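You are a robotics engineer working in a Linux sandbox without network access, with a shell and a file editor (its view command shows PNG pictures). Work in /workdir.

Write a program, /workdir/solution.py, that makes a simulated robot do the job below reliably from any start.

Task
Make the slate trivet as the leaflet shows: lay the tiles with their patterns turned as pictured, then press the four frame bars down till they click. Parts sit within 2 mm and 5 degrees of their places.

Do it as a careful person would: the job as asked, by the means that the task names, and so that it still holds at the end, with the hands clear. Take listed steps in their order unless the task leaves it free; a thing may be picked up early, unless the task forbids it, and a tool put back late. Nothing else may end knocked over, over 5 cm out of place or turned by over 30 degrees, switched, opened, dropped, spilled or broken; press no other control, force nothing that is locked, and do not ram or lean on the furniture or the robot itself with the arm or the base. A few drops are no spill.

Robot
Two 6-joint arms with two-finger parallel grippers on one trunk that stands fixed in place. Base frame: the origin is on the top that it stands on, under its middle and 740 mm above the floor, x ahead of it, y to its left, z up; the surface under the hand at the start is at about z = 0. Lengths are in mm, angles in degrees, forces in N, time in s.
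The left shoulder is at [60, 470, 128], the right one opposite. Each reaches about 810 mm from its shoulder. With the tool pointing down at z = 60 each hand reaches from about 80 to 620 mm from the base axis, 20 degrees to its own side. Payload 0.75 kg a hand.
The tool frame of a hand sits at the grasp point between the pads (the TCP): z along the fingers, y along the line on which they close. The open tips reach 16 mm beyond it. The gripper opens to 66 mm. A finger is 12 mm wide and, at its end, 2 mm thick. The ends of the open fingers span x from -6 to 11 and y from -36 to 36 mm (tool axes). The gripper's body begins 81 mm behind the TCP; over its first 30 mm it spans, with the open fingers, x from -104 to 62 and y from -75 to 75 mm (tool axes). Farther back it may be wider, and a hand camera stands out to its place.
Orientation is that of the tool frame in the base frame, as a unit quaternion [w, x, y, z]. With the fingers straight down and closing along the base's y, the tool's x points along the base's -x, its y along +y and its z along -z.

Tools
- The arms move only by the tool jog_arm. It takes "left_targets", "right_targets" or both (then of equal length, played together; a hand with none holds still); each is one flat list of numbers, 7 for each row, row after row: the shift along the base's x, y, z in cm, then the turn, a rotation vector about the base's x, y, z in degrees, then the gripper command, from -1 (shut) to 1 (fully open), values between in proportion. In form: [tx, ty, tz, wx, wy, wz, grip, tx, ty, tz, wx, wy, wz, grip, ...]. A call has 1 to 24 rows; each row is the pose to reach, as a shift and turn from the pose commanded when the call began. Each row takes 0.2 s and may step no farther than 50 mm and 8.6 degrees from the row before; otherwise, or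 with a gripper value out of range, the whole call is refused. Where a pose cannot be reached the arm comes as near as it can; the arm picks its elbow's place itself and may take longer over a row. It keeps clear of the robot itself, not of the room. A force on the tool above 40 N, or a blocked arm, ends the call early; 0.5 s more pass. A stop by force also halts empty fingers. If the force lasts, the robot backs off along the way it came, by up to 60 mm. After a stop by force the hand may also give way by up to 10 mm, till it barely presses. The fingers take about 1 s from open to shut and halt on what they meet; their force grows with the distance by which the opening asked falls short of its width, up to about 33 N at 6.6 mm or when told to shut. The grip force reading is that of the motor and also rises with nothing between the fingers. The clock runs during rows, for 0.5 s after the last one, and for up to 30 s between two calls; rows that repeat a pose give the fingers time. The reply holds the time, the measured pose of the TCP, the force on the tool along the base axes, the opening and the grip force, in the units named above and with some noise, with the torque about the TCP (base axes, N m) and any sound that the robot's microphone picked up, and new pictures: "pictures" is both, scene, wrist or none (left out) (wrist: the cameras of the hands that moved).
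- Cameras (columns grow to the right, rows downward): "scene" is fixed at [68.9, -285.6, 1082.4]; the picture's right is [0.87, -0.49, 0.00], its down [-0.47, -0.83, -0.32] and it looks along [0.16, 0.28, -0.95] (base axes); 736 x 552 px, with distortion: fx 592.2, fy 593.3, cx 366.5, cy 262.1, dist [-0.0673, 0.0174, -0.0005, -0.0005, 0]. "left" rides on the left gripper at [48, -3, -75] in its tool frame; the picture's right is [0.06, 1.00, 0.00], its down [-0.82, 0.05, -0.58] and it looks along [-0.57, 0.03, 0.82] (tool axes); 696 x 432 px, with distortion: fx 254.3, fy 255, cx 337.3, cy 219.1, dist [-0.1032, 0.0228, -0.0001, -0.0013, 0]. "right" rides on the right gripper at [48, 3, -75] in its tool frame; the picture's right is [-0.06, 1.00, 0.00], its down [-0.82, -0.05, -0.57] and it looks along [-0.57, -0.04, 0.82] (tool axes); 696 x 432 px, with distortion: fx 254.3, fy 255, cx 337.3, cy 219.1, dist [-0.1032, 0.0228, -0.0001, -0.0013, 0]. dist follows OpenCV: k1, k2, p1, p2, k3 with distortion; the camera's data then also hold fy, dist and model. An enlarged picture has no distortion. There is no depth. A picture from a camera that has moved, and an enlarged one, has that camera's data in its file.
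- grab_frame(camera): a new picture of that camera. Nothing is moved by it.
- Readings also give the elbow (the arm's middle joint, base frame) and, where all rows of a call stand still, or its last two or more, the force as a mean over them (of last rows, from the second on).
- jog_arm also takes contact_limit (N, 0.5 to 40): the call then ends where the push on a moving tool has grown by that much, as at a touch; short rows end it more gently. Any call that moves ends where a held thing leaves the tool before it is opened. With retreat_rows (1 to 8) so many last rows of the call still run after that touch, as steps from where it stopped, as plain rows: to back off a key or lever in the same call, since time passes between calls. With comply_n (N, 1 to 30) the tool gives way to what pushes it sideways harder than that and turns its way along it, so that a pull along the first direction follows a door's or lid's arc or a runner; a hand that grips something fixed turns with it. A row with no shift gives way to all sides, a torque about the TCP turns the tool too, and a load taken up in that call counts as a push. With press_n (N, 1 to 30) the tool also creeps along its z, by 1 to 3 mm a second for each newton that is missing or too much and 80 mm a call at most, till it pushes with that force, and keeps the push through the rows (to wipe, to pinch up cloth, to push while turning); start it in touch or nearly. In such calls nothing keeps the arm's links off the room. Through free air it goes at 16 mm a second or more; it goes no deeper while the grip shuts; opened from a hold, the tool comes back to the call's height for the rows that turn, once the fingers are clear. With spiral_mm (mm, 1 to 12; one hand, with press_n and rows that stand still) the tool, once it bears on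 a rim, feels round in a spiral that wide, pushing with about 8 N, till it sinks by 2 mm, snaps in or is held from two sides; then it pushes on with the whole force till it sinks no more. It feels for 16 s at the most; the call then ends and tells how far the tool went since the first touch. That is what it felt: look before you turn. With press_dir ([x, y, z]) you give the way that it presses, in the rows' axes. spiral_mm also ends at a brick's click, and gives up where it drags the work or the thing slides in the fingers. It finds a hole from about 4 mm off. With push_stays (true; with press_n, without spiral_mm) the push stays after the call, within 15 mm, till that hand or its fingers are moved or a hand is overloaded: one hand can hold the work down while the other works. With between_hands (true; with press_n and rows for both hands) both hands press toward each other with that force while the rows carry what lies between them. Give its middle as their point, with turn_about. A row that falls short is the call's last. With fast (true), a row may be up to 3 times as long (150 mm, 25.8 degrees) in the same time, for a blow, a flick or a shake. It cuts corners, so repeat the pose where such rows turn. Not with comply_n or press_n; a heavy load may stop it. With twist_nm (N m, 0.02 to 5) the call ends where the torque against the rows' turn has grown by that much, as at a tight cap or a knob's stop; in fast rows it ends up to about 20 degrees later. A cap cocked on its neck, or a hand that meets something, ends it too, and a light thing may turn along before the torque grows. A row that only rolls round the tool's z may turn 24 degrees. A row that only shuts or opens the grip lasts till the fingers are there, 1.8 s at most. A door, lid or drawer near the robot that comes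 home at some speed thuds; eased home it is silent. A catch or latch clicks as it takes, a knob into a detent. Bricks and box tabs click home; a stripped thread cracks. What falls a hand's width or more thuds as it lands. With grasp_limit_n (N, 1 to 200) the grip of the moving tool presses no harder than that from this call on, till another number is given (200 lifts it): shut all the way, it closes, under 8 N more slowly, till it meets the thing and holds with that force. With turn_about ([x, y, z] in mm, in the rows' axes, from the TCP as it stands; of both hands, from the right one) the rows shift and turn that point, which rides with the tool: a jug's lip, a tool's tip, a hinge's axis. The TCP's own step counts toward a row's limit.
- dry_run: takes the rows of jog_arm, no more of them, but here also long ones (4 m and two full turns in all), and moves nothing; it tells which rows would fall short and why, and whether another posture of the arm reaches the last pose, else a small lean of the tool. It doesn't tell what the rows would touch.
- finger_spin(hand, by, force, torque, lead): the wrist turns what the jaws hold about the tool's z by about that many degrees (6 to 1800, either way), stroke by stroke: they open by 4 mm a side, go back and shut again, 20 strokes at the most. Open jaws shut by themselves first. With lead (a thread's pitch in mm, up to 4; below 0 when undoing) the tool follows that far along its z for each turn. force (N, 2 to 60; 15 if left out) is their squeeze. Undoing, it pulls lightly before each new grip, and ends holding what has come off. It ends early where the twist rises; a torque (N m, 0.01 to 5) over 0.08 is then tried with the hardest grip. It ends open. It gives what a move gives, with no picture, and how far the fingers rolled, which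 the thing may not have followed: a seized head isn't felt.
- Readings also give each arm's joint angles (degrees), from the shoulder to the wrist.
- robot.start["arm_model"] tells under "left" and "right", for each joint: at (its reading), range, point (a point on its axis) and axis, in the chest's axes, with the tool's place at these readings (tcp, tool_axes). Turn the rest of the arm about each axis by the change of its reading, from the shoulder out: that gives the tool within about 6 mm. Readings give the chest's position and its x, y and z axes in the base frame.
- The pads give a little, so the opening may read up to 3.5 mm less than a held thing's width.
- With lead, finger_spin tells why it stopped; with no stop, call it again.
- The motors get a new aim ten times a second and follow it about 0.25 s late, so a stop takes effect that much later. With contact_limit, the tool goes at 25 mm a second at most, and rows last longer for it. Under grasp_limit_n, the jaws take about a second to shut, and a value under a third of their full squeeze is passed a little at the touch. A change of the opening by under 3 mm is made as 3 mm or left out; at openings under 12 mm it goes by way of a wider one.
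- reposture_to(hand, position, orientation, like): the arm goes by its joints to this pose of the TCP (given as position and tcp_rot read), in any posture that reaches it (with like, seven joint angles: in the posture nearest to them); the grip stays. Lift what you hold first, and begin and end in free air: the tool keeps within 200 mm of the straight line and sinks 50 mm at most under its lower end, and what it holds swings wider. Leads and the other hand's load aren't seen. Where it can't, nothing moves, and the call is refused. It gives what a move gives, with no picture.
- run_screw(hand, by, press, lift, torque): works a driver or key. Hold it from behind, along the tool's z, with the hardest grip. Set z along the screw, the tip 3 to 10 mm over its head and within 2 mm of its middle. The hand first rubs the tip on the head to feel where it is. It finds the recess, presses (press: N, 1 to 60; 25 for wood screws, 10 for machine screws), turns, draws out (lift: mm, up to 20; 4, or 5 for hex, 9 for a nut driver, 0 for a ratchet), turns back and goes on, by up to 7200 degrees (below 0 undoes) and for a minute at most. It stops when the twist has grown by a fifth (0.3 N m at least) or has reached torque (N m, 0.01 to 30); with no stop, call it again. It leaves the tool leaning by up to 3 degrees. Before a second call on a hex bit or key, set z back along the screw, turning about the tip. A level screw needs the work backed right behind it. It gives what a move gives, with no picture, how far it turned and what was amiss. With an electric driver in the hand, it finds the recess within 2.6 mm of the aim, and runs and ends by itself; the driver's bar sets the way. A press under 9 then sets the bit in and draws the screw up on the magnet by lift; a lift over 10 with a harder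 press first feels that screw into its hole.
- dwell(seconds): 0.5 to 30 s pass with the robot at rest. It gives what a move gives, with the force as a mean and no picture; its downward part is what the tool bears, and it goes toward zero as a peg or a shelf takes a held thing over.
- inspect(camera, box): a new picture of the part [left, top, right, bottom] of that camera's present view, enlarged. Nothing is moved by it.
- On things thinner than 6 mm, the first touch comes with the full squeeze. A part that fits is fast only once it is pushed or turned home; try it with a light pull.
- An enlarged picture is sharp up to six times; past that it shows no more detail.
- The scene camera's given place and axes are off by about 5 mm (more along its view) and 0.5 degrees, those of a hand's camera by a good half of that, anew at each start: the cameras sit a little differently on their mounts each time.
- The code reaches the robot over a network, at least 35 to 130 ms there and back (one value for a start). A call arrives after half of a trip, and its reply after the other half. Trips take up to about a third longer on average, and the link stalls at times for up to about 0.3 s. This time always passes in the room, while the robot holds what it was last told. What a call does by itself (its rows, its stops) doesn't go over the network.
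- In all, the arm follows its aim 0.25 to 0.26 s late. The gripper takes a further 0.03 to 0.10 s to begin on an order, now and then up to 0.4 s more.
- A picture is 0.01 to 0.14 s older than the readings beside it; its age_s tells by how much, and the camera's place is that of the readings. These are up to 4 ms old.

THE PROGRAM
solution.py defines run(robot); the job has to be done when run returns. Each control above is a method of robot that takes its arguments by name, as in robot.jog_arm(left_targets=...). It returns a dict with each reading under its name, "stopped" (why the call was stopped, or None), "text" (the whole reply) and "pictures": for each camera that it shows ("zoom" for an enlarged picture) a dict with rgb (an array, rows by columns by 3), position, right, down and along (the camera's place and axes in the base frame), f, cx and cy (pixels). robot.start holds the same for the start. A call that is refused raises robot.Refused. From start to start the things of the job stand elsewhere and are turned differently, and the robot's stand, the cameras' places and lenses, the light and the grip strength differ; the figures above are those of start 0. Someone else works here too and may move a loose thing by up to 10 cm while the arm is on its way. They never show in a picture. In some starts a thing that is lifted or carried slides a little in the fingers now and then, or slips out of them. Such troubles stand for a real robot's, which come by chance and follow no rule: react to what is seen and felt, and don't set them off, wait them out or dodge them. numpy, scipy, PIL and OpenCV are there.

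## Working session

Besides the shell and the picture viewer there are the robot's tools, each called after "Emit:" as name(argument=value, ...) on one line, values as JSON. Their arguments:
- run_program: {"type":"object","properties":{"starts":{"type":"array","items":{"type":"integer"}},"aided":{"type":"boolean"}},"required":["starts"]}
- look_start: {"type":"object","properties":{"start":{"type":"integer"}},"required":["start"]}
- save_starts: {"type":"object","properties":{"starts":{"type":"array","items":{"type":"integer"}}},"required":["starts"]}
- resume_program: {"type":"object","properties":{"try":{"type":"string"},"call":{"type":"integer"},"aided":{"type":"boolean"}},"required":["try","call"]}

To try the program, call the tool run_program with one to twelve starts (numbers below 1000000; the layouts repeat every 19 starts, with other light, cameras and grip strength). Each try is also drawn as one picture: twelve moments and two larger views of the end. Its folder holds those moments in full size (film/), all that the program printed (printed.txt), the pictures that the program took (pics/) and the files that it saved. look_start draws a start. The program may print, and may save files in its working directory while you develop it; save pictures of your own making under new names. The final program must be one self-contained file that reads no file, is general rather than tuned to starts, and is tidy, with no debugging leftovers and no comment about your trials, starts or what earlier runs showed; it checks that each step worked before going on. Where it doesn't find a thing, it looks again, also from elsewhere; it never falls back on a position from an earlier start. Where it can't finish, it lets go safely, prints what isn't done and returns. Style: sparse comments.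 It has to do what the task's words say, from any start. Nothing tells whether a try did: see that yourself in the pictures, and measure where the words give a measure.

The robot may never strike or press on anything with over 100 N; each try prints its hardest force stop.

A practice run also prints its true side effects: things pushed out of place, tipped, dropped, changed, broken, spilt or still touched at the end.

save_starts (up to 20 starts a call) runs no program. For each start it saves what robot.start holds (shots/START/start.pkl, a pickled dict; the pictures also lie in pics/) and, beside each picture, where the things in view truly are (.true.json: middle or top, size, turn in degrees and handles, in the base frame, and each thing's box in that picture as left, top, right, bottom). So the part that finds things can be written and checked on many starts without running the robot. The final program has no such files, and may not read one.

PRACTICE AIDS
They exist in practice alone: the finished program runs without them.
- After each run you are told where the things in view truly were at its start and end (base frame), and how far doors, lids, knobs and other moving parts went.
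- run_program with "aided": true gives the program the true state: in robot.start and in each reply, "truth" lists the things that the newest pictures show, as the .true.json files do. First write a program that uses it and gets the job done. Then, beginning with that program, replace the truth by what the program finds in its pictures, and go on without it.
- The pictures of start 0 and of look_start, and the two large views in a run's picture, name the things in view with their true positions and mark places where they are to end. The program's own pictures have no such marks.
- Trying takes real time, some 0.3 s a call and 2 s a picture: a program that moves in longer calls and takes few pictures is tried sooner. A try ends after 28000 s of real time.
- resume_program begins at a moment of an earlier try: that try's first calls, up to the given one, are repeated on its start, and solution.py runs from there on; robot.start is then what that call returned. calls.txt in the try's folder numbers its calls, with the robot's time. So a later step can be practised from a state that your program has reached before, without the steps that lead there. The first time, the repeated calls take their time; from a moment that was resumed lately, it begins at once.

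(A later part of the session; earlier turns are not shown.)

```bash
cd /workdir/dev; wc -l p*.py; cat p7.py
```

```text
    80 p1.py
   163 p2.py
   107 p3.py
   236 p4.py
   283 p5.py
   225 p5_v4.py
   252 p5_v5.py
   149 p6.py
   151 p6_v5.py
   154 p6_v6.py
   149 p6_v7.py
   763 p7.py
   608 p7_old.py
   702 p7_v4.py
   714 p7_v5.py
   737 p7_v6.py
   753 p7_v7.py
    31 pl.py
    14 plot.py
  6271 total


# ---------------------------------------------------------------- the job

AHEAD, CLOSE = (180, 0, 516, 210), (150, 20, 530, 257)
WIDE, WIDEST = (110, 0, 570, 287), (70, 0, 610, 337)
QUARTERS = np.arange(0, 360, 90)
PATIENCE = 12

Plan = namedtuple("Plan", "cost part arm grasp opening place target")


def cheapest(plans):
    return sorted(plans, key=lambda plan: plan[0])


class Job:
    def __init__(self, robot):
        self.robot = robot
        self.arms = [Arm(robot, side) for side in ("left", "right")]
        self.places, self.parts, self.lost = leaflet(), [], []
        self.active, self.busy, self.held, self.in_hand = None, None, None, None
        self.failed, self.setbacks, self.surveys = [], Counter(), 0

    # ------------------------------------------------------------ getting about

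    def others(self, part=None):
        return [other for other in self.parts if other is not part and other is not self.held]

    def nearest_arm(self, T):
        return min(self.arms, key=lambda arm: length(T[:3, 3] - arm.shoulder()) - 60 * (arm is self.active))

    def outline(self, arm, part=None, in_hand=None):
        points = hand_points(arm.opening)
        if part is not None:
            points = np.vstack([points, apply(in_hand, filled(-part.size / 2, part.size / 2, 14))])
        return points

    def travel(self, arm, T, within=4.0):
        if self.active is not arm:
            self.park()
        self.active = arm
        points = self.outline(arm, self.held, self.in_hand)
        height = carrying_height(self.held, inv(self.in_hand)) if self.held else 50
        way = route(arm, arm.q, T, points, self.others(), height)
        if way is None:
            raise Trouble("there is no clear way")
        arm.follow(way)
        if length(gap(arm.hand(), T)[1]) > within:
            arm.go(T, within)

    def park(self):
        if self.active:
            self.travel(self.active, self.active.placed() @ self.active.rest, 25)
        self.active = None

    def pose_over(self, arm, spot, yaws):
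        """The easiest pose with the fingertips at this spot on the trivet."""
        poses = []
        for yaw, pitch in itertools.product(yaws, (0, -10, 10, -20, 20)):
            T = pose(Z * yaw, spot) @ pose(Y * pitch)
            poses.append((strain(arm, T) + (pitch / 13) ** 2 + abs(wrap(yaw - heading(arm.hand()))) / 90, T))
        for cost, T in cheapest(poses):
            if cost < np.inf and clearance(apply(shifted(z=14) @ T, hand_points(OPEN)), arm.placed(), []) > 2:
                return T
        raise Trouble("a spot on the base is out of reach")

    # ------------------------------------------------------------ looking

    def sight_base(self, arm, view, doubt=(0.5, 0.5, 0.5, 1.5, 1.5, 1.5), tries=100):
        """Fits the base in a hand's picture and learns from it; gives the base as the arm sees it."""
        boxes = [(inv(view.pose) @ part.T, part.size) for part in self.parts]
        laid = [part for part in self.parts if part.place]
        found = fit(view, inv(view.pose), lambda eye: trivet_edges(laid, eye), doubt,
                    arm.hand(view.q)[:3, 3], boxes, tries)
        say("  base", round(found.support, 2), found.pieces, np.r_[gap(arm.hand(view.q), inv(found.T) @ inv(arm.eye))], found.spread)  # DEV
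        if found.support < 0.7 or found.pieces < 11:
            return None
        arm.learn(view, found)
        return view.pose @ found.T

    def base_view(self, arm, view):
        """The view, placed by the base itself where that shows."""
        base = self.sight_base(arm, view)
        if base is not None:
            view.pose = inv(base) @ view.pose
        return view

    def calibrate(self, arm):
        arm.sightings = []
        for x, y, z, yaw, pitch in ((-25, 50, 120, 0, 0), (-50, 60, 150, 0, -10), (0, 90, 70, -90, -15),
                                    (-50, 40, 70, -170, 0), (-30, 50, 60, 20, 15), (-30, 80, 70, -130, -20),
                                    (-60, 90, 60, -30, -15), (-70, 70, 80, -60, 0)):
            T = pose(Z * yaw * arm.sign, (x, y * arm.sign, z)) @ pose(Y * pitch)
            if len(arm.sightings) < 5 and arm.solve(T) is not None:
                self.travel(arm, T, 10)
                doubt = np.repeat((1.5, 5) if arm.sightings else (3.5, 12), 3)
                self.sight_base(arm, arm.look(AHEAD), doubt, 300 if arm.sightings else 900)
        say("errors", arm.errors, arm.placed()[:3, 3])  # DEV
        return len(arm.sightings) >= 3

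    def base_guesses(self):
        """Where the base may stand: by the scene camera first, then by the hands' cameras."""
        yield spot_base(View(self.robot.start["pictures"]["scene"]))
        self.park()
        yield spot_base(View(self.robot.grab_frame(camera="scene")["pictures"]["scene"]))
        for arm, x in itertools.product(self.arms, (270, 220)):
            self.park()
            arm.go(arm.placed() @ shifted(x, arm.sign * 120, 330), 20)
            self.active, view = arm, arm.look()
            view.pose = view.given
            yield spot_base(view)

    def set_up(self):
        tag("finger")  # DEV
        for arm in self.arms:
            arm.set_grip(OPEN)
            for _ in range(4):
                if arm.find_fingers():
                    break
                arm.go(shifted(-15, arm.sign * 45, 0) @ arm.hand(), 10)
        tag("calib")  # DEV
        for arm in self.arms:
            arm.go(arm.placed() @ arm.rest, 25, step=35)
        for base in self.base_guesses():
            if base is not None:
                for arm in self.arms:
                    arm.stand, arm.errors = inv(base), 0 * arm.errors
                if all(self.calibrate(arm) for arm in self.arms):
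                    return
        raise Trouble("the base was not found")

    def lacking(self):
        return Counter(place.kind for place in self.places) - Counter(part.kind for part in self.parts)

    def survey(self):
        """Looks over the whole table, each time from elsewhere, for the parts that are not in place."""
        tag("survey")  # DEV
        views, (y, z) = [], ((240, 250), (190, 260), (290, 265))[self.surveys % 3]
        self.surveys += 1
        for arm in sorted(self.arms, key=lambda arm: arm is not self.active):
            arm.set_grip(OPEN)
            for x, pitch in ((220, 26), (235, 3), (315, 0), (350, -14)):
                self.travel(arm, arm.placed() @ pose(Y * pitch, (x, arm.sign * y, z)), 15)
                views += [arm.look((20, 0, 360, 212)), arm.look((320, 0, 660, 212))]
        earlier = [part for part in self.parts if not part.place]
        self.parts = [part for part in self.parts if part.place]
        self.parts += parts_in(views, arm.placed(), self.parts)
        for view in views:  # glare hides a part from one side only
            if self.lacking():
                more = parts_in([view], arm.placed(), self.parts)
                self.parts += [part for part in more if part.kind in self.lacking()]
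        for part in earlier:
            apart = all(box_distance(part.T[:3, 3], *other.box()) > 5 for other in self.parts)
            if apart and part.kind in self.lacking():
                self.parts.append(part)
        self.recall(earlier)
        say("survey", len(self.parts), self.lacking())  # DEV

    def recall(self, earlier):
        """Hands the grain of each bar as it was known on to the one found nearest to it."""
        pairs = [(length(old.T[:3, 3] - new.T[:3, 3]), old, new) for old in earlier + self.lost
                 for new in self.parts if new.kind == old.kind and not new.place]
        self.lost, matched = earlier + self.lost, []
        for _, old, new in cheapest(pairs):
            if old in self.lost and new not in matched:
                new.top = old.top
                self.lost.remove(old)
                matched.append(new)

    def look_over(self, arm, xy, height, yaws, box=WIDE):
        """A picture of xy from about above it, with the first of these headings that can be had."""
        arm.grip = OPEN
        for back, pitch, yaw in itertools.product((0, 40, 80), (0, -15), yaws):
            aim = pose(Z * yaw, (*xy, 0)) @ pose(Y * pitch) @ shifted(10 - 0.12 * height - back, 0, height)
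            if arm.solve(aim) is None or clearance(apply(aim, hand_points(OPEN)), arm.placed(), []) < 5:
                continue
            try:
                self.travel(arm, aim, 10)
            except Trouble:
                continue
            return arm.look(box)
        raise Trouble("there is no place to look from")

    def look_around(self, arm, kind, xy):
        """Looks from two sides for a part of this kind, near xy, that is not known yet."""
        tag("again")  # DEV
        for height, turn in ((150, 0), (210, 180)):
            yaws = [-arm.sign * (turn + more) for more in (0, 45, 90, -45)]
            view = self.look_over(arm, xy, height, yaws, WIDEST)
            found = [new for new in parts_in([view], arm.placed(), self.parts) if new.kind == kind]
            if not found and self.busy and (abs(xy) < BASE / 2 + 50).all():
                found = filter(None, [part_on_trivet(self.base_view(arm, view), kind, self.parts)])
            for new in sorted(found, key=lambda new: -new.score):
                say("found again", kind, new.T[:3, 3], new.T[:2, 3] - xy, round(lean(new.T)), round(new.score))  # DEV
                return new
        return None

    def find_again(self, arm, part):
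        self.parts.remove(part)
        self.lost.append(part)
        new = self.look_around(arm, part.kind, part.T[:2, 3])
        if new:
            part.T = new.T
            self.parts.append(self.lost.pop())

    def confirm(self, view, part, doubt):
        """Refines a part's pose from the view; False if it is not there."""
        found = measure(view, part.kind, part.T, doubt, self.others(part))
        say("  part", part.kind, round(found.support, 2), found.pieces, np.r_[gap(part.T, found.T)], found.spread)  # DEV
        named = found.support > 0.7 and found.pieces > 13 and recognise(view, part.kind, found.T)
        if named:
            part.kind, part.T = named
        return bool(named)

    # ------------------------------------------------------------ choosing

    def neighbours(self, place, direction):
        """Whether a laid tile adjoins the place on this side."""
        beside = place.T[:3, 3] + PITCH * direction
        return any(other.part and length(other.T[:3, 3] - beside) < 20 for other in self.places[:12])

    def holds(self, part):
        """Plans, as yet without a goal, for taking the part where it lies."""
        found, lying, others = [], resting(part), self.others(part)
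        for arm, (cost, grasp) in itertools.product(self.arms, grasps(part)):
            T = lying @ grasp
            if length(T[:3, 3] - arm.shoulder()) > 720 or strain(arm, T) == np.inf:
                continue
            cost += 0.5 * strain(arm, T) + 6 * sum(length(np.r_[gap(T, tried)]) < 25 for tried in self.failed)
            for spare, risk in ((11, 0), (6, 4)):
                opening = part.width(inv(grasp)) + spare
                room = min(clearance(apply(shifted(z=up) @ T, hand_points(opening)), arm.placed(), others)
                           for up in (0, 12, 55))
                if room > 1:
                    found.append(Plan(cost + risk + 1.5 * max(0, 4.2 - room), part, arm, grasp, opening, None, None))
                    break
        return cheapest(found)

    def fit_cost(self, arm, place, target, grasp):
        T = target @ grasp
        if place.kind in HOLES and abs(abs(grasp[0, 3]) - HOLES[place.kind]) > 5:
            return np.inf  # held elsewhere than at a hole, a bar pivots in the fingers when it meets the peg
        if lean(T) > 24 or strain(arm, T) == np.inf:
            return np.inf
        if clearance(apply(shifted(z=14) @ T, hand_points(54)), arm.placed(), []) < 2:
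            return np.inf
        cost = strain(arm, T) + 0.5 * (arm is not self.active)
        if place.kind not in HOLES:
            jaws = np.round(T[:3, 1])
            cost += (0, 3, 30)[self.neighbours(place, jaws) + self.neighbours(place, -jaws)]
            tips = apply(T, [Y * 26, Y * -26])
            cost += 2 * (length(tips[:, None, :2] - PEG_FEET[:, :2]).min() < 12)
        return cost

    def options(self, part):
        """Plans that bring the part straight to a free place."""
        found = []
        places = [place for place in self.places if place.kind == part.kind and not place.part
                  and all(other.place or place.distance(other) > 1 for other in self.others(part))]
        for hold, place in itertools.product(self.holds(part), places):
            for target in place.poses:
                way = length(target[:3, 3] - part.T[:3, 3]) / 250 + abs(wrap(heading(target) - heading(part.T))) / 300
                cost = hold.cost + way + self.fit_cost(hold.arm, place, target, hold.grasp)
                if cost < 40:
                    found.append(hold._replace(cost=cost, place=place, target=target))
        return cheapest(found)

    def free_spots(self, part):
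        """Poses on the mat, well apart, where the part can be put down; the roomy and near ones first."""
        spots, chosen = [], []
        for x, y, yaw in itertools.product(range(-150, 51, 20), range(-320, 321, 20), (0, 90)):
            T = pose(Z * yaw, (x, y, MAT_TOP + part.size[2] / 2))
            points = apply(T, filled(-part.size / 2, part.size / 2, 14))
            if (points[:, :2] > MAT[0] + 8).all() and (points[:, :2] < MAT[1] - 8).all():
                boxes = [(np.eye(4), (*(BASE + 16), 60))] + [other.box() for other in self.others(part)]
                room = min(box_distance(points, *box).min() for box in boxes)
                far = length(T[:3, 3] - (-100, 0, 0)) + length(T[:3, 3] - part.T[:3, 3])
                spots += [(far + 15 * max(0, 25 - room), T)] * int(room > 10)
        for _, T in cheapest(spots):
            if all(length(T[:3, 3] - other[:3, 3]) > 50 for other in chosen):
                chosen.append(T)
        return chosen

    def room_to_set(self, plan):
        """Whether the hand has room to put the part down on the mat and let it go."""
        rolled = bool(plan.part.roll())
        points = apply(plan.target @ plan.grasp, hand_points(plan.part.width(inv(plan.grasp)) + (3 if rolled else 9)))
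        return clearance(points + 2 * rolled * Z, plan.arm.placed(), self.others(plan.part)) > 2

    def detours(self, part, rolling):
        """Plans that put the part down on the mat, from where it can be brought straight to a place."""
        holds, found, now, tried = self.holds(part)[:20], [], part.T, 0
< truncated lines 314-487 >
...)
            if not (ahead and behind):
                inward += axis * (ahead - behind or -np.sign(target[:3, 3] @ axis) or 1)
        tilted = about(target[:3, 3] - Z * TILE[2] / 2, 2.5 * np.cross(Z, inward)) @ target

        def hand_at(shift):
            return base @ shifted(*shift) @ tilted @ inv(self.in_hand)

        def off():
            return gap(base @ target, arm.hand() @ self.in_hand)[1]

        def report(name):  # DEV
            say("  " + name, np.r_[gap(base @ target, arm.hand() @ self.in_hand)], arm.force)  # DEV

        self.travel(arm, hand_at(30 * Z - 2.5 * inward))
        base = self.aim_held(arm, CLOSE)
        arm.go(hand_at(16 * Z - 2.5 * inward), 2, step=8)
        base = self.aim_held(arm, CLOSE)
        arm.go(hand_at(8 * Z - 2.2 * inward), (1.2, 1.2, 2), step=4)
        say("  inward", inward); report("above")  # DEV
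        for depth in (1, 4, 7):
            arm.push(hand_at(-depth * Z - 2.2 * inward), steps=5)
            report("down")  # DEV
            if off()[2] < 3.8:
                break
        down = -(depth + 1) * Z
        arm.push(hand_at(down + 2 * inward))
        report("slid")  # DEV
        outward = unit(target[:3, 3] - arm.shoulder())
        for short, axis in itertools.product((0.3, 1.0), sorted((X, Y), key=lambda axis: abs(axis @ outward))):
            way = axis * (inward @ axis)
            for force in (2, 4, 6):
                if off() @ way > -short:
                    break
                arm.push(hand_at(off() * (X + Y - axis) + way + down), force * way)
                report(f"slid {way[:2]} {force}")  # DEV
        arm.relax()
        report("relaxed")  # DEV
        jaws = arm.hand()[:3, 1]
        self.let_go(arm, 5, -1.5 * jaws * (jaws @ inward))
        part.T = target

    def seated(self, arm, part, place):
        """Measures a tile on the base from two sides, and tells whether it lies flat in its pocket."""
        tag("check")  # DEV
        arm.grip, top = OPEN, CORNERS[1::2] * TILE
        yaws, normal, right = QUARTERS, 0, 0
        for _ in range(2):
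            T = self.pose_over(arm, apply(part.T, Z * 10), yaws)
            self.travel(arm, shifted(z=30) @ T, 8)
            view = self.base_view(arm, arm.look(CLOSE))
            if not self.confirm(view, part, (2.5, 2.5, 2, 2, 2, 1.5)):
                raise Trouble("a laid tile is not to be seen")
            rays = unit(apply(part.T, top) - view.pose[:3, 3])
            across = np.eye(3) - rays[:, :, None] * rays[:, None]
            normal, right = normal + across, right + across @ view.pose[:3, 3]
            yaws = [yaw for yaw in yaws if abs(wrap(yaw - heading(T))) > 45]
        corners = np.linalg.solve(normal, right[..., None])[..., 0]
        u, v = unit(top[:, :2].T @ corners)
        part.T = frame([u, v, np.cross(u, v)], corners.mean(0)) @ shifted(z=-TILE[2] / 2)
        turn, shift = gap(place.nearest(part.T), part.T)
        heights = apply(part.T, top)[:, 2] - TILE[2]
        say("SEAT", part.kind, place.T[:2, 3], turn, shift, heights)  # DEV
        framed = any(other.part for other in self.places[12:])  # a bar's edges beside a tile mimic a tilt
        tilted = np.ptp(heights) > 1.9 and not (framed and heights.mean() < 0.9)
        if tilted or heights.mean() > 1.3 or abs(shift[:2]).max() > 1.5 or abs(turn[2]) > 3:
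            return False
        part.T = shifted(*np.clip(shift, -0.8, 0.8) * (X + Y)) @ place.nearest(part.T) @ pose(Z * turn[2])
        return True

    def seat_tile(self, arm, part, place):
        """Slides the tile until it drops into its pocket; False if that is to be judged among its neighbours."""
        for tried in range(5):
            if self.seated(arm, part, place):
                return True
            turn, shift = gap(part.T, place.nearest(part.T))
            if not place.has_about(part):
                break
            unfinished = any(not other.part for other in self.places[:12] if other is not place)
            if tried > 1 and abs(shift[:2]).max() < 1 and unfinished:
                part.T = place.nearest(part.T)
                return False
            downhill = part.T[:3, 2] / np.sin(np.radians(3.6))
            self.disturb(place)
            self.drag(arm, apply(part.T, Z * TILE[2] / 2), turn, shift, unit((shift + downhill) * (X + Y)), 16)
            part.T = place.nearest(part.T)
        raise Trouble("a tile does not settle in its pocket")

    # ------------------------------------------------------------ bars

    def lay_bar(self, arm, place, target):
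        """Tips the bar, threads the hole between the fingers on to its peg, and lowers the other end."""
        tag("lay")  # DEV
        part, span = self.held, 2 * HOLES[place.kind]
        hole = np.sign(inv(self.in_hand)[0, 3]) * X * span / 2 - Z * part.size[2] / 2
        peg, base = apply(target, hole), np.eye(4)
        tipped = np.degrees(10 / span) * unit(np.cross(Z, peg - target[:3, 3]))

        def hand_at(shift, turn=tipped):
            return base @ about(peg, turn, shift) @ target @ inv(self.in_hand)

        def off():
            return apply(inv(base) @ arm.hand() @ self.in_hand, hole) - peg

        self.travel(arm, hand_at(36 * Z))
        self.check_hold(arm, arm.look(WIDE))
        for _ in range(4):
            arm.go(hand_at(25 * Z), 3, step=8)
            base = self.aim_held(arm, WIDE)
            arm.push(hand_at(20 * Z))
            for height in (16.5, 13.5, 13):
                if height > 13 or length(off()[:2]) > 1:
                    arm.ease(hand_at(height * Z))
            say("  over", off(), arm.force, apply(self.in_hand, hole))  # DEV
            arm.feel()
            self.check_hold(arm, arm.look(WIDE))
            say("  threaded", off(), arm.force)  # DEV
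            if off()[2] < 9 and length(off()[:2]) < 5:
                break
            arm.go(shifted(z=22 - off()[2]) @ arm.hand(), 6, step=5)
        else:
            raise Trouble("a bar does not go on to its peg")
        at, swings = off() * (X + Y) + 4 * Z, np.degrees(2.2 / span) * np.array([0, 0, 1, 1, -1, -1, 1, 1, -1, -1, 0])
        arm.follow([arm.goal(hand_at(at, share * tipped + swing * Z))
                    for share, swing in zip(np.linspace(0.75, 0, len(swings)), swings)], touching=True)
        say("  level", np.r_[gap(base @ target, arm.hand() @ self.in_hand)], arm.force)  # DEV
        arm.relax()
        jaws = arm.hand()[:3, 1]
        self.let_go(arm, 5, jaws * np.sign(jaws @ target[:3, 3]))
        part.T = shifted(z=3) @ target

    def hole_errors(self, arm, part, place):
        """Looks how far each hole of a bar on the base is from being home on its peg."""
        tag("check")  # DEV
        now = heading(arm.hand())
        yaws = sorted(heading(place.T) + QUARTERS[1::2], key=lambda yaw: abs(wrap(yaw - now)))
        view = self.base_view(arm, self.look_over(arm, place.T[:2, 3], 85, yaws + [now]))
        if not self.confirm(view, part, (3, 2, 1, 2, 2, 4)):
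            raise Trouble("a laid bar is not to be seen")
        holes = np.array([X, -X]) * HOLES[part.kind]
        say("PEGS", part.kind, (apply(part.T, holes) - apply(place.nearest(part.T), holes)).ravel())  # DEV
        return apply(part.T, holes) - apply(place.nearest(part.T), holes)

    def press_bar(self, arm, place, along):
        """Presses on the bar with the shut fingers, harder each time; tells whether it clicked."""
        tag("press")  # DEV
        T = self.pose_over(arm, apply(place.T, (along, 0, SIZES[place.kind][2] / 2)), QUARTERS)
        arm.grip = 0
        self.travel(arm, shifted(z=22) @ T)
        arm.go(shifted(z=10) @ T, 2)
        arm.sounds["snap"] = arm.sounds["click"] = 0
        for force in (2, 6, 10, 13, 16, 19, 22, 25):
            arm.push(T, -Z * force)
            clicked = arm.sounds["snap"] + arm.sounds["click"] > 0
            say("  press", force, np.r_[gap(T, arm.hand())], arm.force, clicked)  # DEV
            if clicked and force > 2 or length(arm.force) > 30 or length(gap(T, arm.hand())[1][:2]) > 6:
                break
        arm.relax()
        arm.go(shifted(z=22) @ T, 8)
        return clicked

    def seat_bar(self, arm, part, place):
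        """Slides an end that rests on its peg into line, then presses the bar home; tells whether it clicked."""
        spots, clicked = [0.0, 0.8, -0.8, 0.0], False
        for _ in range(9):
            off = self.hole_errors(arm, part, place)
            threaded = (off[:, 2] < 6.5) & (length(off[:, :2]) < 2.5)
            if not (threaded.any() and place.has_about(part)):
                break
            if not threaded.all():
                end = threaded.argmin()
                spot = apply(part.T, ((1 - 2 * end) * (HOLES[part.kind] - 10), 0, part.size[2] / 2))
                self.drag(arm, spot, 0, -off[end], unit(-off[end] * (X + Y)), 0)
                part.T = shifted(z=4) @ place.nearest(part.T)
            elif spots and not clicked:
                clicked = self.press_bar(arm, place, spots.pop(0) * HOLES[part.kind])
            else:
                part.T = place.nearest(part.T)
                return clicked
        raise Trouble("a bar is not on its pegs")

    # ------------------------------------------------------------ the whole

    def settle(self, arm, part, place):
        """Sees a part that lies at its place right home."""
        self.busy, part.nudged = part, True
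        part.place = place.part = None
        place.checked = (self.seat_bar if part.kind in HOLES else self.seat_tile)(arm, part, place)
        part.place, place.part = place, part

    def step(self, kind):
        """Brings one part of this kind nearer to its place."""
        loose = [part for part in self.parts if part.kind == kind and not part.place]
        if not loose:
            return self.search(kind)
        for part, place in itertools.product(loose, self.places):
            if not place.part and place.has_about(part) and not (part.nudged and self.choose([part])):
                return self.settle(self.nearest_arm(place.T), part, place)
        astray = [part for part in loose if (abs(part.T[:2, 3]) < BASE / 2).all()]
        plan = astray and self.choose(astray) or self.choose(loose)
        if plan is None:
            self.survey()
            raise Trouble(f"no {kind} piece can be reached")
        say("TAKE", kind, plan.arm.side, round(plan.cost, 1), plan.part.T[:3, 3], round(lean(plan.part.T)), "grasp", turn_of(plan.grasp), plan.grasp[:3, 3], plan.opening, "to", plan.target[:3, 3], bool(plan.place))  # DEV
        self.busy = plan.part
        if not self.pick(plan):
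            self.setbacks[kind] += 0.3
        elif plan.place is None:
            self.setbacks[kind] += 0.3
            self.put_down(plan.arm, plan.target)
        else:
            self.disturb(plan.place)
            (self.lay_bar if kind in HOLES else self.lay_tile)(plan.arm, plan.place, plan.target)
            self.settle(plan.arm, plan.part, plan.place)

    def search(self, kind):
        self.setbacks[kind] += 1.5
        self.survey()
        if all(part.place for part in self.parts if part.kind == kind):
            self.busy = True
            earlier = [part for part in self.parts if not part.place]
            self.parts += filter(None, [self.look_around(self.active, kind, np.zeros(2))])
            self.recall(earlier)

    def free_hand(self):
        """Gets the working hand empty and up, putting down on the mat what it still holds."""
        tag("recover")  # DEV
        arm, part = self.active, self.held
        arm.relax()
        if part and arm.opening > arm.grip + 3:
            grasp = inv(self.in_hand)
            targets = [setting_down(part, spot @ pose(Z * turn), grasp, False)
                       for spot in self.free_spots(part) for turn in (0, 180)]
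            for target in sorted(targets, key=lambda T: length(np.r_[gap(T @ grasp, arm.hand())])):
                plan = Plan(strain(arm, target @ grasp), part, arm, grasp, 0, None, target)
                if plan.cost < 10 and self.room_to_set(plan) and self.passable(plan, arm.q):
                    return self.put_down(arm, target)
        if part:
            part.T, self.held = arm.hand() @ self.in_hand, None
        if arm.hand()[2, 3] < 30:
            arm.set_grip(arm.opening + 5)
            arm.go(shifted(z=32 - arm.hand()[2, 3]) @ arm.hand(), 8, step=8)

    def recover(self):
        """Frees the hand after a mishap and looks where the part has got to."""
        if self.active:
            self.free_hand()
            if self.busy in self.parts and not self.busy.place:
                self.find_again(self.active, self.busy)

    def attempt(self, action, *arguments):
        try:
            action(*arguments)
            return True
        except (Trouble, self.robot.Refused) as trouble:
            print(f"Setback: {trouble}.")
            say("TROUBLE", trouble)  # DEV
            return False

    def next_action(self):
        """The tiles, a look at those that may have been disturbed, the bars, and such a look again."""
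        if sum(arm.sounds.pop("pop", 0) for arm in self.arms):  # a bar has sprung loose
            for place in self.places[12:]:
                if place.part:
                    place.part.place = place.part = None
        kinds = [place.kind for place in self.places if not place.part and self.setbacks[place.kind] < PATIENCE]
        tiles = [kind for kind in kinds if kind not in HOLES]
        astray = [part for part in self.parts if not part.place and part.kind in kinds]
        doubtful = [place for place in self.places[:12] if place.part and not place.checked
                    and all(place.distance(part) > 15 for part in astray)]
        if doubtful and not tiles and not (kinds and any(place.part for place in self.places[12:])):
            hand = (self.active or self.arms[0]).hand()
            place = min(doubtful, key=lambda place: length(gap(place.T, hand)[1]))
            return place.kind, self.settle, self.nearest_arm(place.T), place.part, place
        if kinds:
            kind = min(tiles or kinds, key=lambda kind: self.setbacks[kind] > PATIENCE / 2)
            return kind, self.step, kind
        return None

    def work(self):
        if self.attempt(self.set_up):
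            self.attempt(self.survey)
            for kind, *action in itertools.islice(iter(self.next_action, None), 200):
                self.busy = None
                if not self.attempt(*action):
                    self.setbacks[kind] += 1
                    any(self.attempt(self.recover) for _ in range(3))
        self.attempt(self.park)
        for place in self.places:
            if not (place.part and place.checked):
                name = f"{place.kind} {'bar' if place.kind in HOLES else 'tile'}"
                print(f"Not done: the {name} at {place.T[:2, 3]} is not known to be home.")
        say("END")  # DEV


def run(robot):
    Job(robot).work()
```

View /workdir/runs/029_start91/film.png

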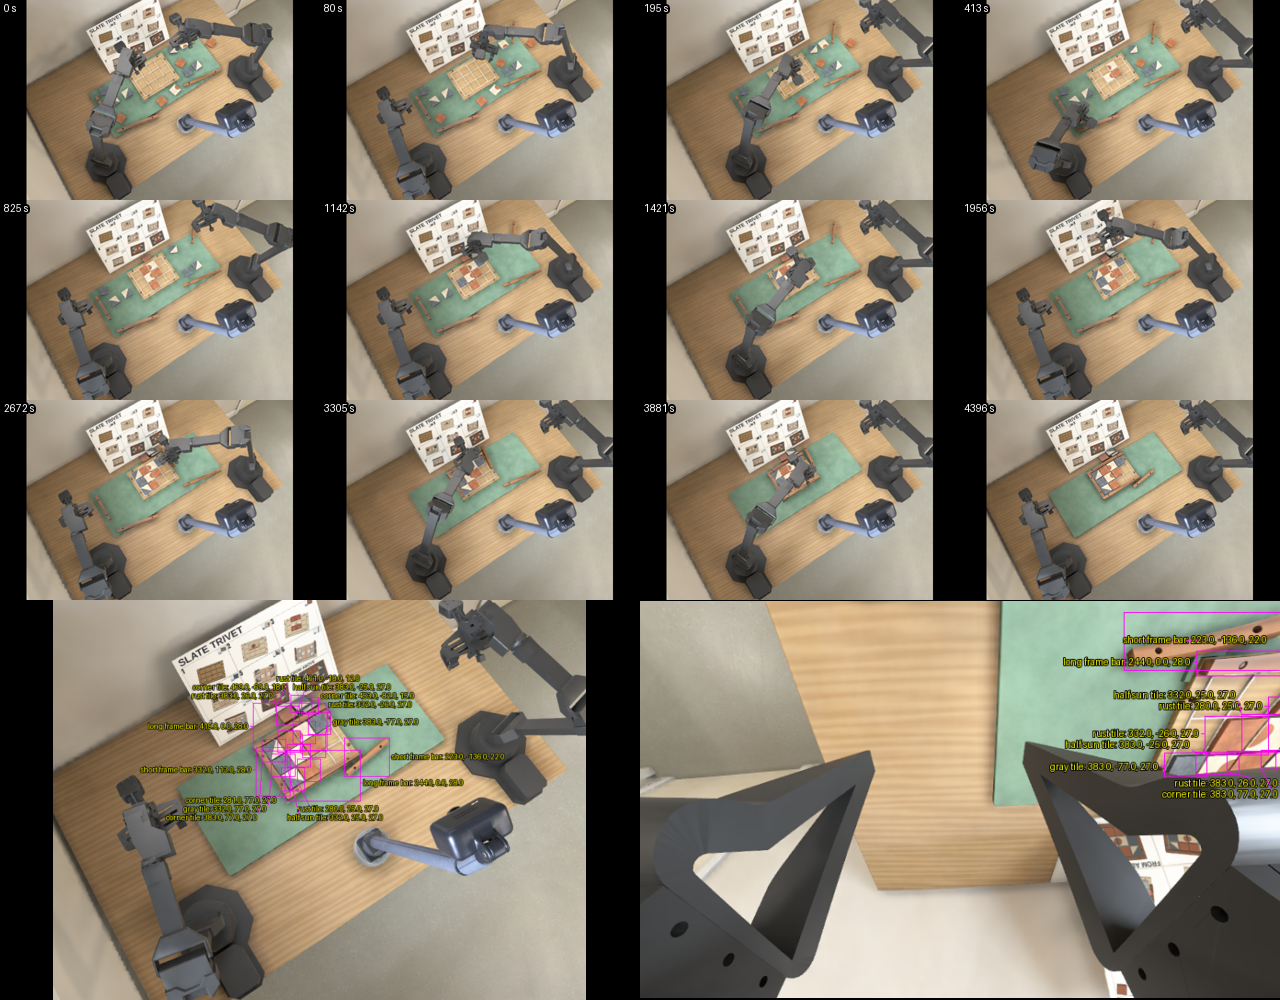

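```bash
cd /workdir/dev; sed -n 312,490p p7.py
```

```text
        start = plan.arm.solve(resting(plan.part) @ plan.grasp) if start is None else start
        end = shifted(z=28) @ plan.target @ plan.grasp
        height = carrying_height(plan.part, plan.grasp)
        return route(plan.arm, start, end, points, self.others(plan.part), height) is not None

    def choose(self, parts):
        """The best plan for one of these parts, or None."""
        plans = cheapest(plan for part in parts for plan in self.options(part)[:12])
        best = next(filter(self.passable, plans), None)
        if best is None or best.cost > 14:
            plans = [plan for part in parts for plan in self.detours(part, True)[:30]] + [best] * bool(best)
            best = next(filter(self.passable, cheapest(plans)), None)
        if best is None:  # a bar that cannot be rolled from where it lies is moved as it is first
            plans = [plan for part in parts if part.roll() for plan in self.detours(part, False)[:30]]
            best = next(filter(self.passable, cheapest(plans)), None)
        return best

    # ------------------------------------------------------------ taking and carrying

    def spot_bar(self, arm, part):
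        """Refines a bar's pose from above, and tells by its grain whether it has turned over."""
        yaws = sorted(heading(part.T) + QUARTERS[1::2], key=lambda yaw: abs(wrap(yaw + 40 * arm.sign)))
        view = self.look_over(arm, part.T[:2, 3], 105, yaws + [0, -90 * arm.sign], (130, 0, 550, 262))
        seen = identify(view, bar_guesses(part.T[:2, 3], heading(part.T), part.size[0]), self.others(part))
        if seen is None:
            return False
        if seen.kind != part.kind:
            part.kind, part.top = seen.kind, None
        if seen.roll():
            part.face, over = None, part.roll() % 180 and seen.T[:3, 2] @ part.T[:3, 2] < 0
        else:
            part.face = read_grain(view, seen)
            over = part.top is not None and likeness(part.face, part.top) < 0.87
            if part.top is not None: say("GRAIN", part.kind, likeness(part.face, part.top))  # DEV
        T = seen.T @ pose(X * 180 * over)
        part.T = min((T, T @ pose(Z * 180)), key=lambda T: length(gap(T, part.T)[0]))
        return True

    def pick(self, plan):
        """Takes the part; False if it has to be chosen anew because it is not as it was thought to be."""
        tag("pick")  # DEV
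        arm, part, grasp = plan.arm, plan.part, plan.grasp
        kind, before, width = part.kind, part.T, part.width(inv(grasp))
        up = unit((part.T @ grasp)[:3, 2] * 0.3 + Z * 0.7)
        arm.grip = OPEN
        self.failed.append(part.T @ grasp)
        if kind in HOLES:
            there = self.spot_bar(arm, part)
        else:
            self.travel(arm, shifted(*up * 45) @ part.T @ grasp)
            there = self.confirm(arm.look(CLOSE), part, (4, 4, 4, 4, 4, 3))
        if there:
            turn, shift = gap(before, part.T)
            if part.kind != kind or length(turn) > 12 or length(shift) > 15:
                self.failed.pop()
                return False
            arm.grip = plan.opening
            self.travel(arm, shifted(*up * 18) @ part.T @ grasp, 2.5 if plan.opening > width + 8 else 1.2)
            there = self.confirm(arm.look(CLOSE), part, (1, 0.4, 1, 1, 1, 0.6) if kind in HOLES else (1.5,) * 6)
        if not there:
            self.find_again(arm, part)
            return False
        T = part.T @ grasp
        arm.go(shifted(*up) @ T, (2, 2, 1.5), rounds=3, step=6)
        if abs(gap(arm.hand(), T)[1] @ up) > 0.9:
            arm.go(T, (2, 2, 0.9), rounds=3)
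        say("  grasp", np.r_[gap(T, arm.hand())], arm.force)  # DEV
        if length(gap(arm.hand(), T)[1]) > 4.5 or gap(T, arm.hand())[1] @ up > 3:
            raise Trouble("the fingers did not get down beside the part")
        arm.set_grip(width - 10)
        say("  width", arm.opening, np.r_[gap(T, arm.hand())], arm.force)  # DEV
        if not width - 5 < arm.opening < width + 1.5:
            raise Trouble("the part was not gripped")
        self.failed.pop()
        turn, shift = gap(inv(grasp), inv(arm.hand()) @ part.T)
        self.held, self.in_hand = part, about(inv(grasp)[:3, 3], turn * Y, shift * (X + Z)) @ inv(grasp)
        part.nudged, part.top = False, part.face if part.top is None else part.top
        return True

    def check_hold(self, arm, view):
        """Measures how the held part sits between the fingers, where it may have slid."""
        part, hand = self.held, arm.hand(view.q)
        into = inv(view.pose) @ hand
        for loose in (1, 3) if arm.opening > arm.grip + 3 else ():
            doubt = np.array([0.4, 4 * loose, 0.4, 3 * loose, 0.4, 1.5 * loose])
            if abs(self.in_hand[1, 0]) > 0.7:
                doubt = doubt[[1, 0, 2, 4, 3, 5]]
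            found = fit(view, into @ self.in_hand, lambda eye: part_edges(part.kind, eye), doubt,
                        inv(self.in_hand)[:3, 3])
            say("  hold", round(found.support, 2), found.pieces, np.r_[gap(self.in_hand, inv(into) @ found.T)], found.spread, arm.opening)  # DEV
            if found.support > 0.6:
                self.in_hand = inv(into) @ found.T
                part.T = hand @ self.in_hand
                return
        raise Trouble("the part is not in the hand as it should be")

    def aim_held(self, arm, box):
        """Measures the held part and the base in one picture; gives the base as the arm sees it."""
        view = arm.look(box)
        self.check_hold(arm, view)
        base = self.sight_base(arm, view)
        return np.eye(4) if base is None else base

    def let_go(self, arm, spare, aside=np.zeros(3)):
        """Opens the fingers a little and lifts them clear."""
        part, T = self.held, arm.hand()
        part.T = T @ self.in_hand
        self.held, arm.grip = None, part.width(self.in_hand) + spare
        arm.follow([arm.goal(shifted(*aside) @ T)] * 3)
        arm.go(shifted(*(aside + 14 * T[:3, 2])) @ T, 6, step=5)

    def put_down(self, arm, target):
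        """Sets the held part on the mat; a bar that is let go tipped rolls on by a quarter turn."""
        tag("down")  # DEV
        part, roll, T = self.held, self.held.roll(), target @ inv(self.in_hand)
        self.travel(arm, shifted(z=28) @ T)
        arm.go(shifted(z=6) @ T, 2, step=8)
        arm.push(shifted(z=-2) @ T, steps=5)
        arm.relax()
        say("  down", roll, np.r_[gap(T, arm.hand())], arm.force)  # DEV
        self.let_go(arm, 3 if roll else 9)
        part.T = pose(Z * heading(part.T), (*part.T[:2, 3], MAT_TOP)) @ pose(X * Part(part.kind, target).roll())
        part.T = resting(part)

    def drag(self, arm, spot, turn, shift, way, opening):
        """Sets the fingertips on a spot of a part and slides it, on past the goal along the way."""
        tag("nudge")  # DEV
        T = self.pose_over(arm, spot, QUARTERS)
        arm.grip = opening
        self.travel(arm, shifted(z=20) @ T)
        arm.go(shifted(z=9) @ T, 3)
        arm.push(shifted(z=-2) @ T, -3 * Z, 5)
        say("  touch", np.r_[gap(T, arm.hand())], arm.force, shift, way)  # DEV
        goal = about(spot, turn * Z, shift * (X + Y)) @ arm.hand()
        for force in (1, 3, 5):
            arm.push(shifted(*(2 * way - 3 * Z)) @ goal, force * way - 3 * Z, 3 + int(length(shift) / 4))
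            say("  drag", np.r_[gap(goal, arm.hand())], arm.force)  # DEV
            if gap(goal, arm.hand())[1] @ way > 0.8:
                break
        arm.relax()
        arm.go(shifted(z=14) @ arm.hand(), 6, step=5)

    def disturb(self, place):
        """Marks the tiles round a place, where the fingers have worked, to be checked again."""
        for other in self.places[:12]:
            if other.part and place.distance(other.part) < 5.3:
                other.checked = False

    # ------------------------------------------------------------ tiles

    def lay_tile(self, arm, place, target):
        """Sets the tile's leading corner into the pocket and slides it home against the ribs."""
        tag("lay")  # DEV
        part, base, inward = self.held, np.eye(4), np.zeros(3)
        for axis in (X, Y):
            ahead, behind = self.neighbours(place, axis), self.neighbours(place, -axis)
            if not (ahead and behind):
                inward += axis * (ahead - behind or -np.sign(target[:3, 3] @ axis) or 1)
        tilted = about(target[:3, 3] - Z * TILE[2] / 2, 2.5 * np.cross(Z, inward)) @ target

        def hand_at(shift):
            return base @ shifted(*shift) @ tilted @ inv(self.in_hand)

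        def off():
            return gap(base @ target, arm.hand() @ self.in_hand)[1]

        def report(name):  # DEV
            say("  " + name, np.r_[gap(base @ target, arm.hand() @ self.in_hand)], arm.force)  # DEV

        self.travel(arm, hand_at(30 * Z - 2.5 * inward))
        base = self.aim_held(arm, CLOSE)
        arm.go(hand_at(16 * Z - 2.5 * inward), 2, step=8)
        base = self.aim_held(arm, CLOSE)
        arm.go(hand_at(8 * Z - 2.2 * inward), (1.2, 1.2, 2), step=4)
        say("  inward", inward); report("above")  # DEV
        for depth in (1, 4, 7):
            arm.push(hand_at(-depth * Z - 2.2 * inward), steps=5)
            report("down")  # DEV
            if off()[2] < 3.8:
```

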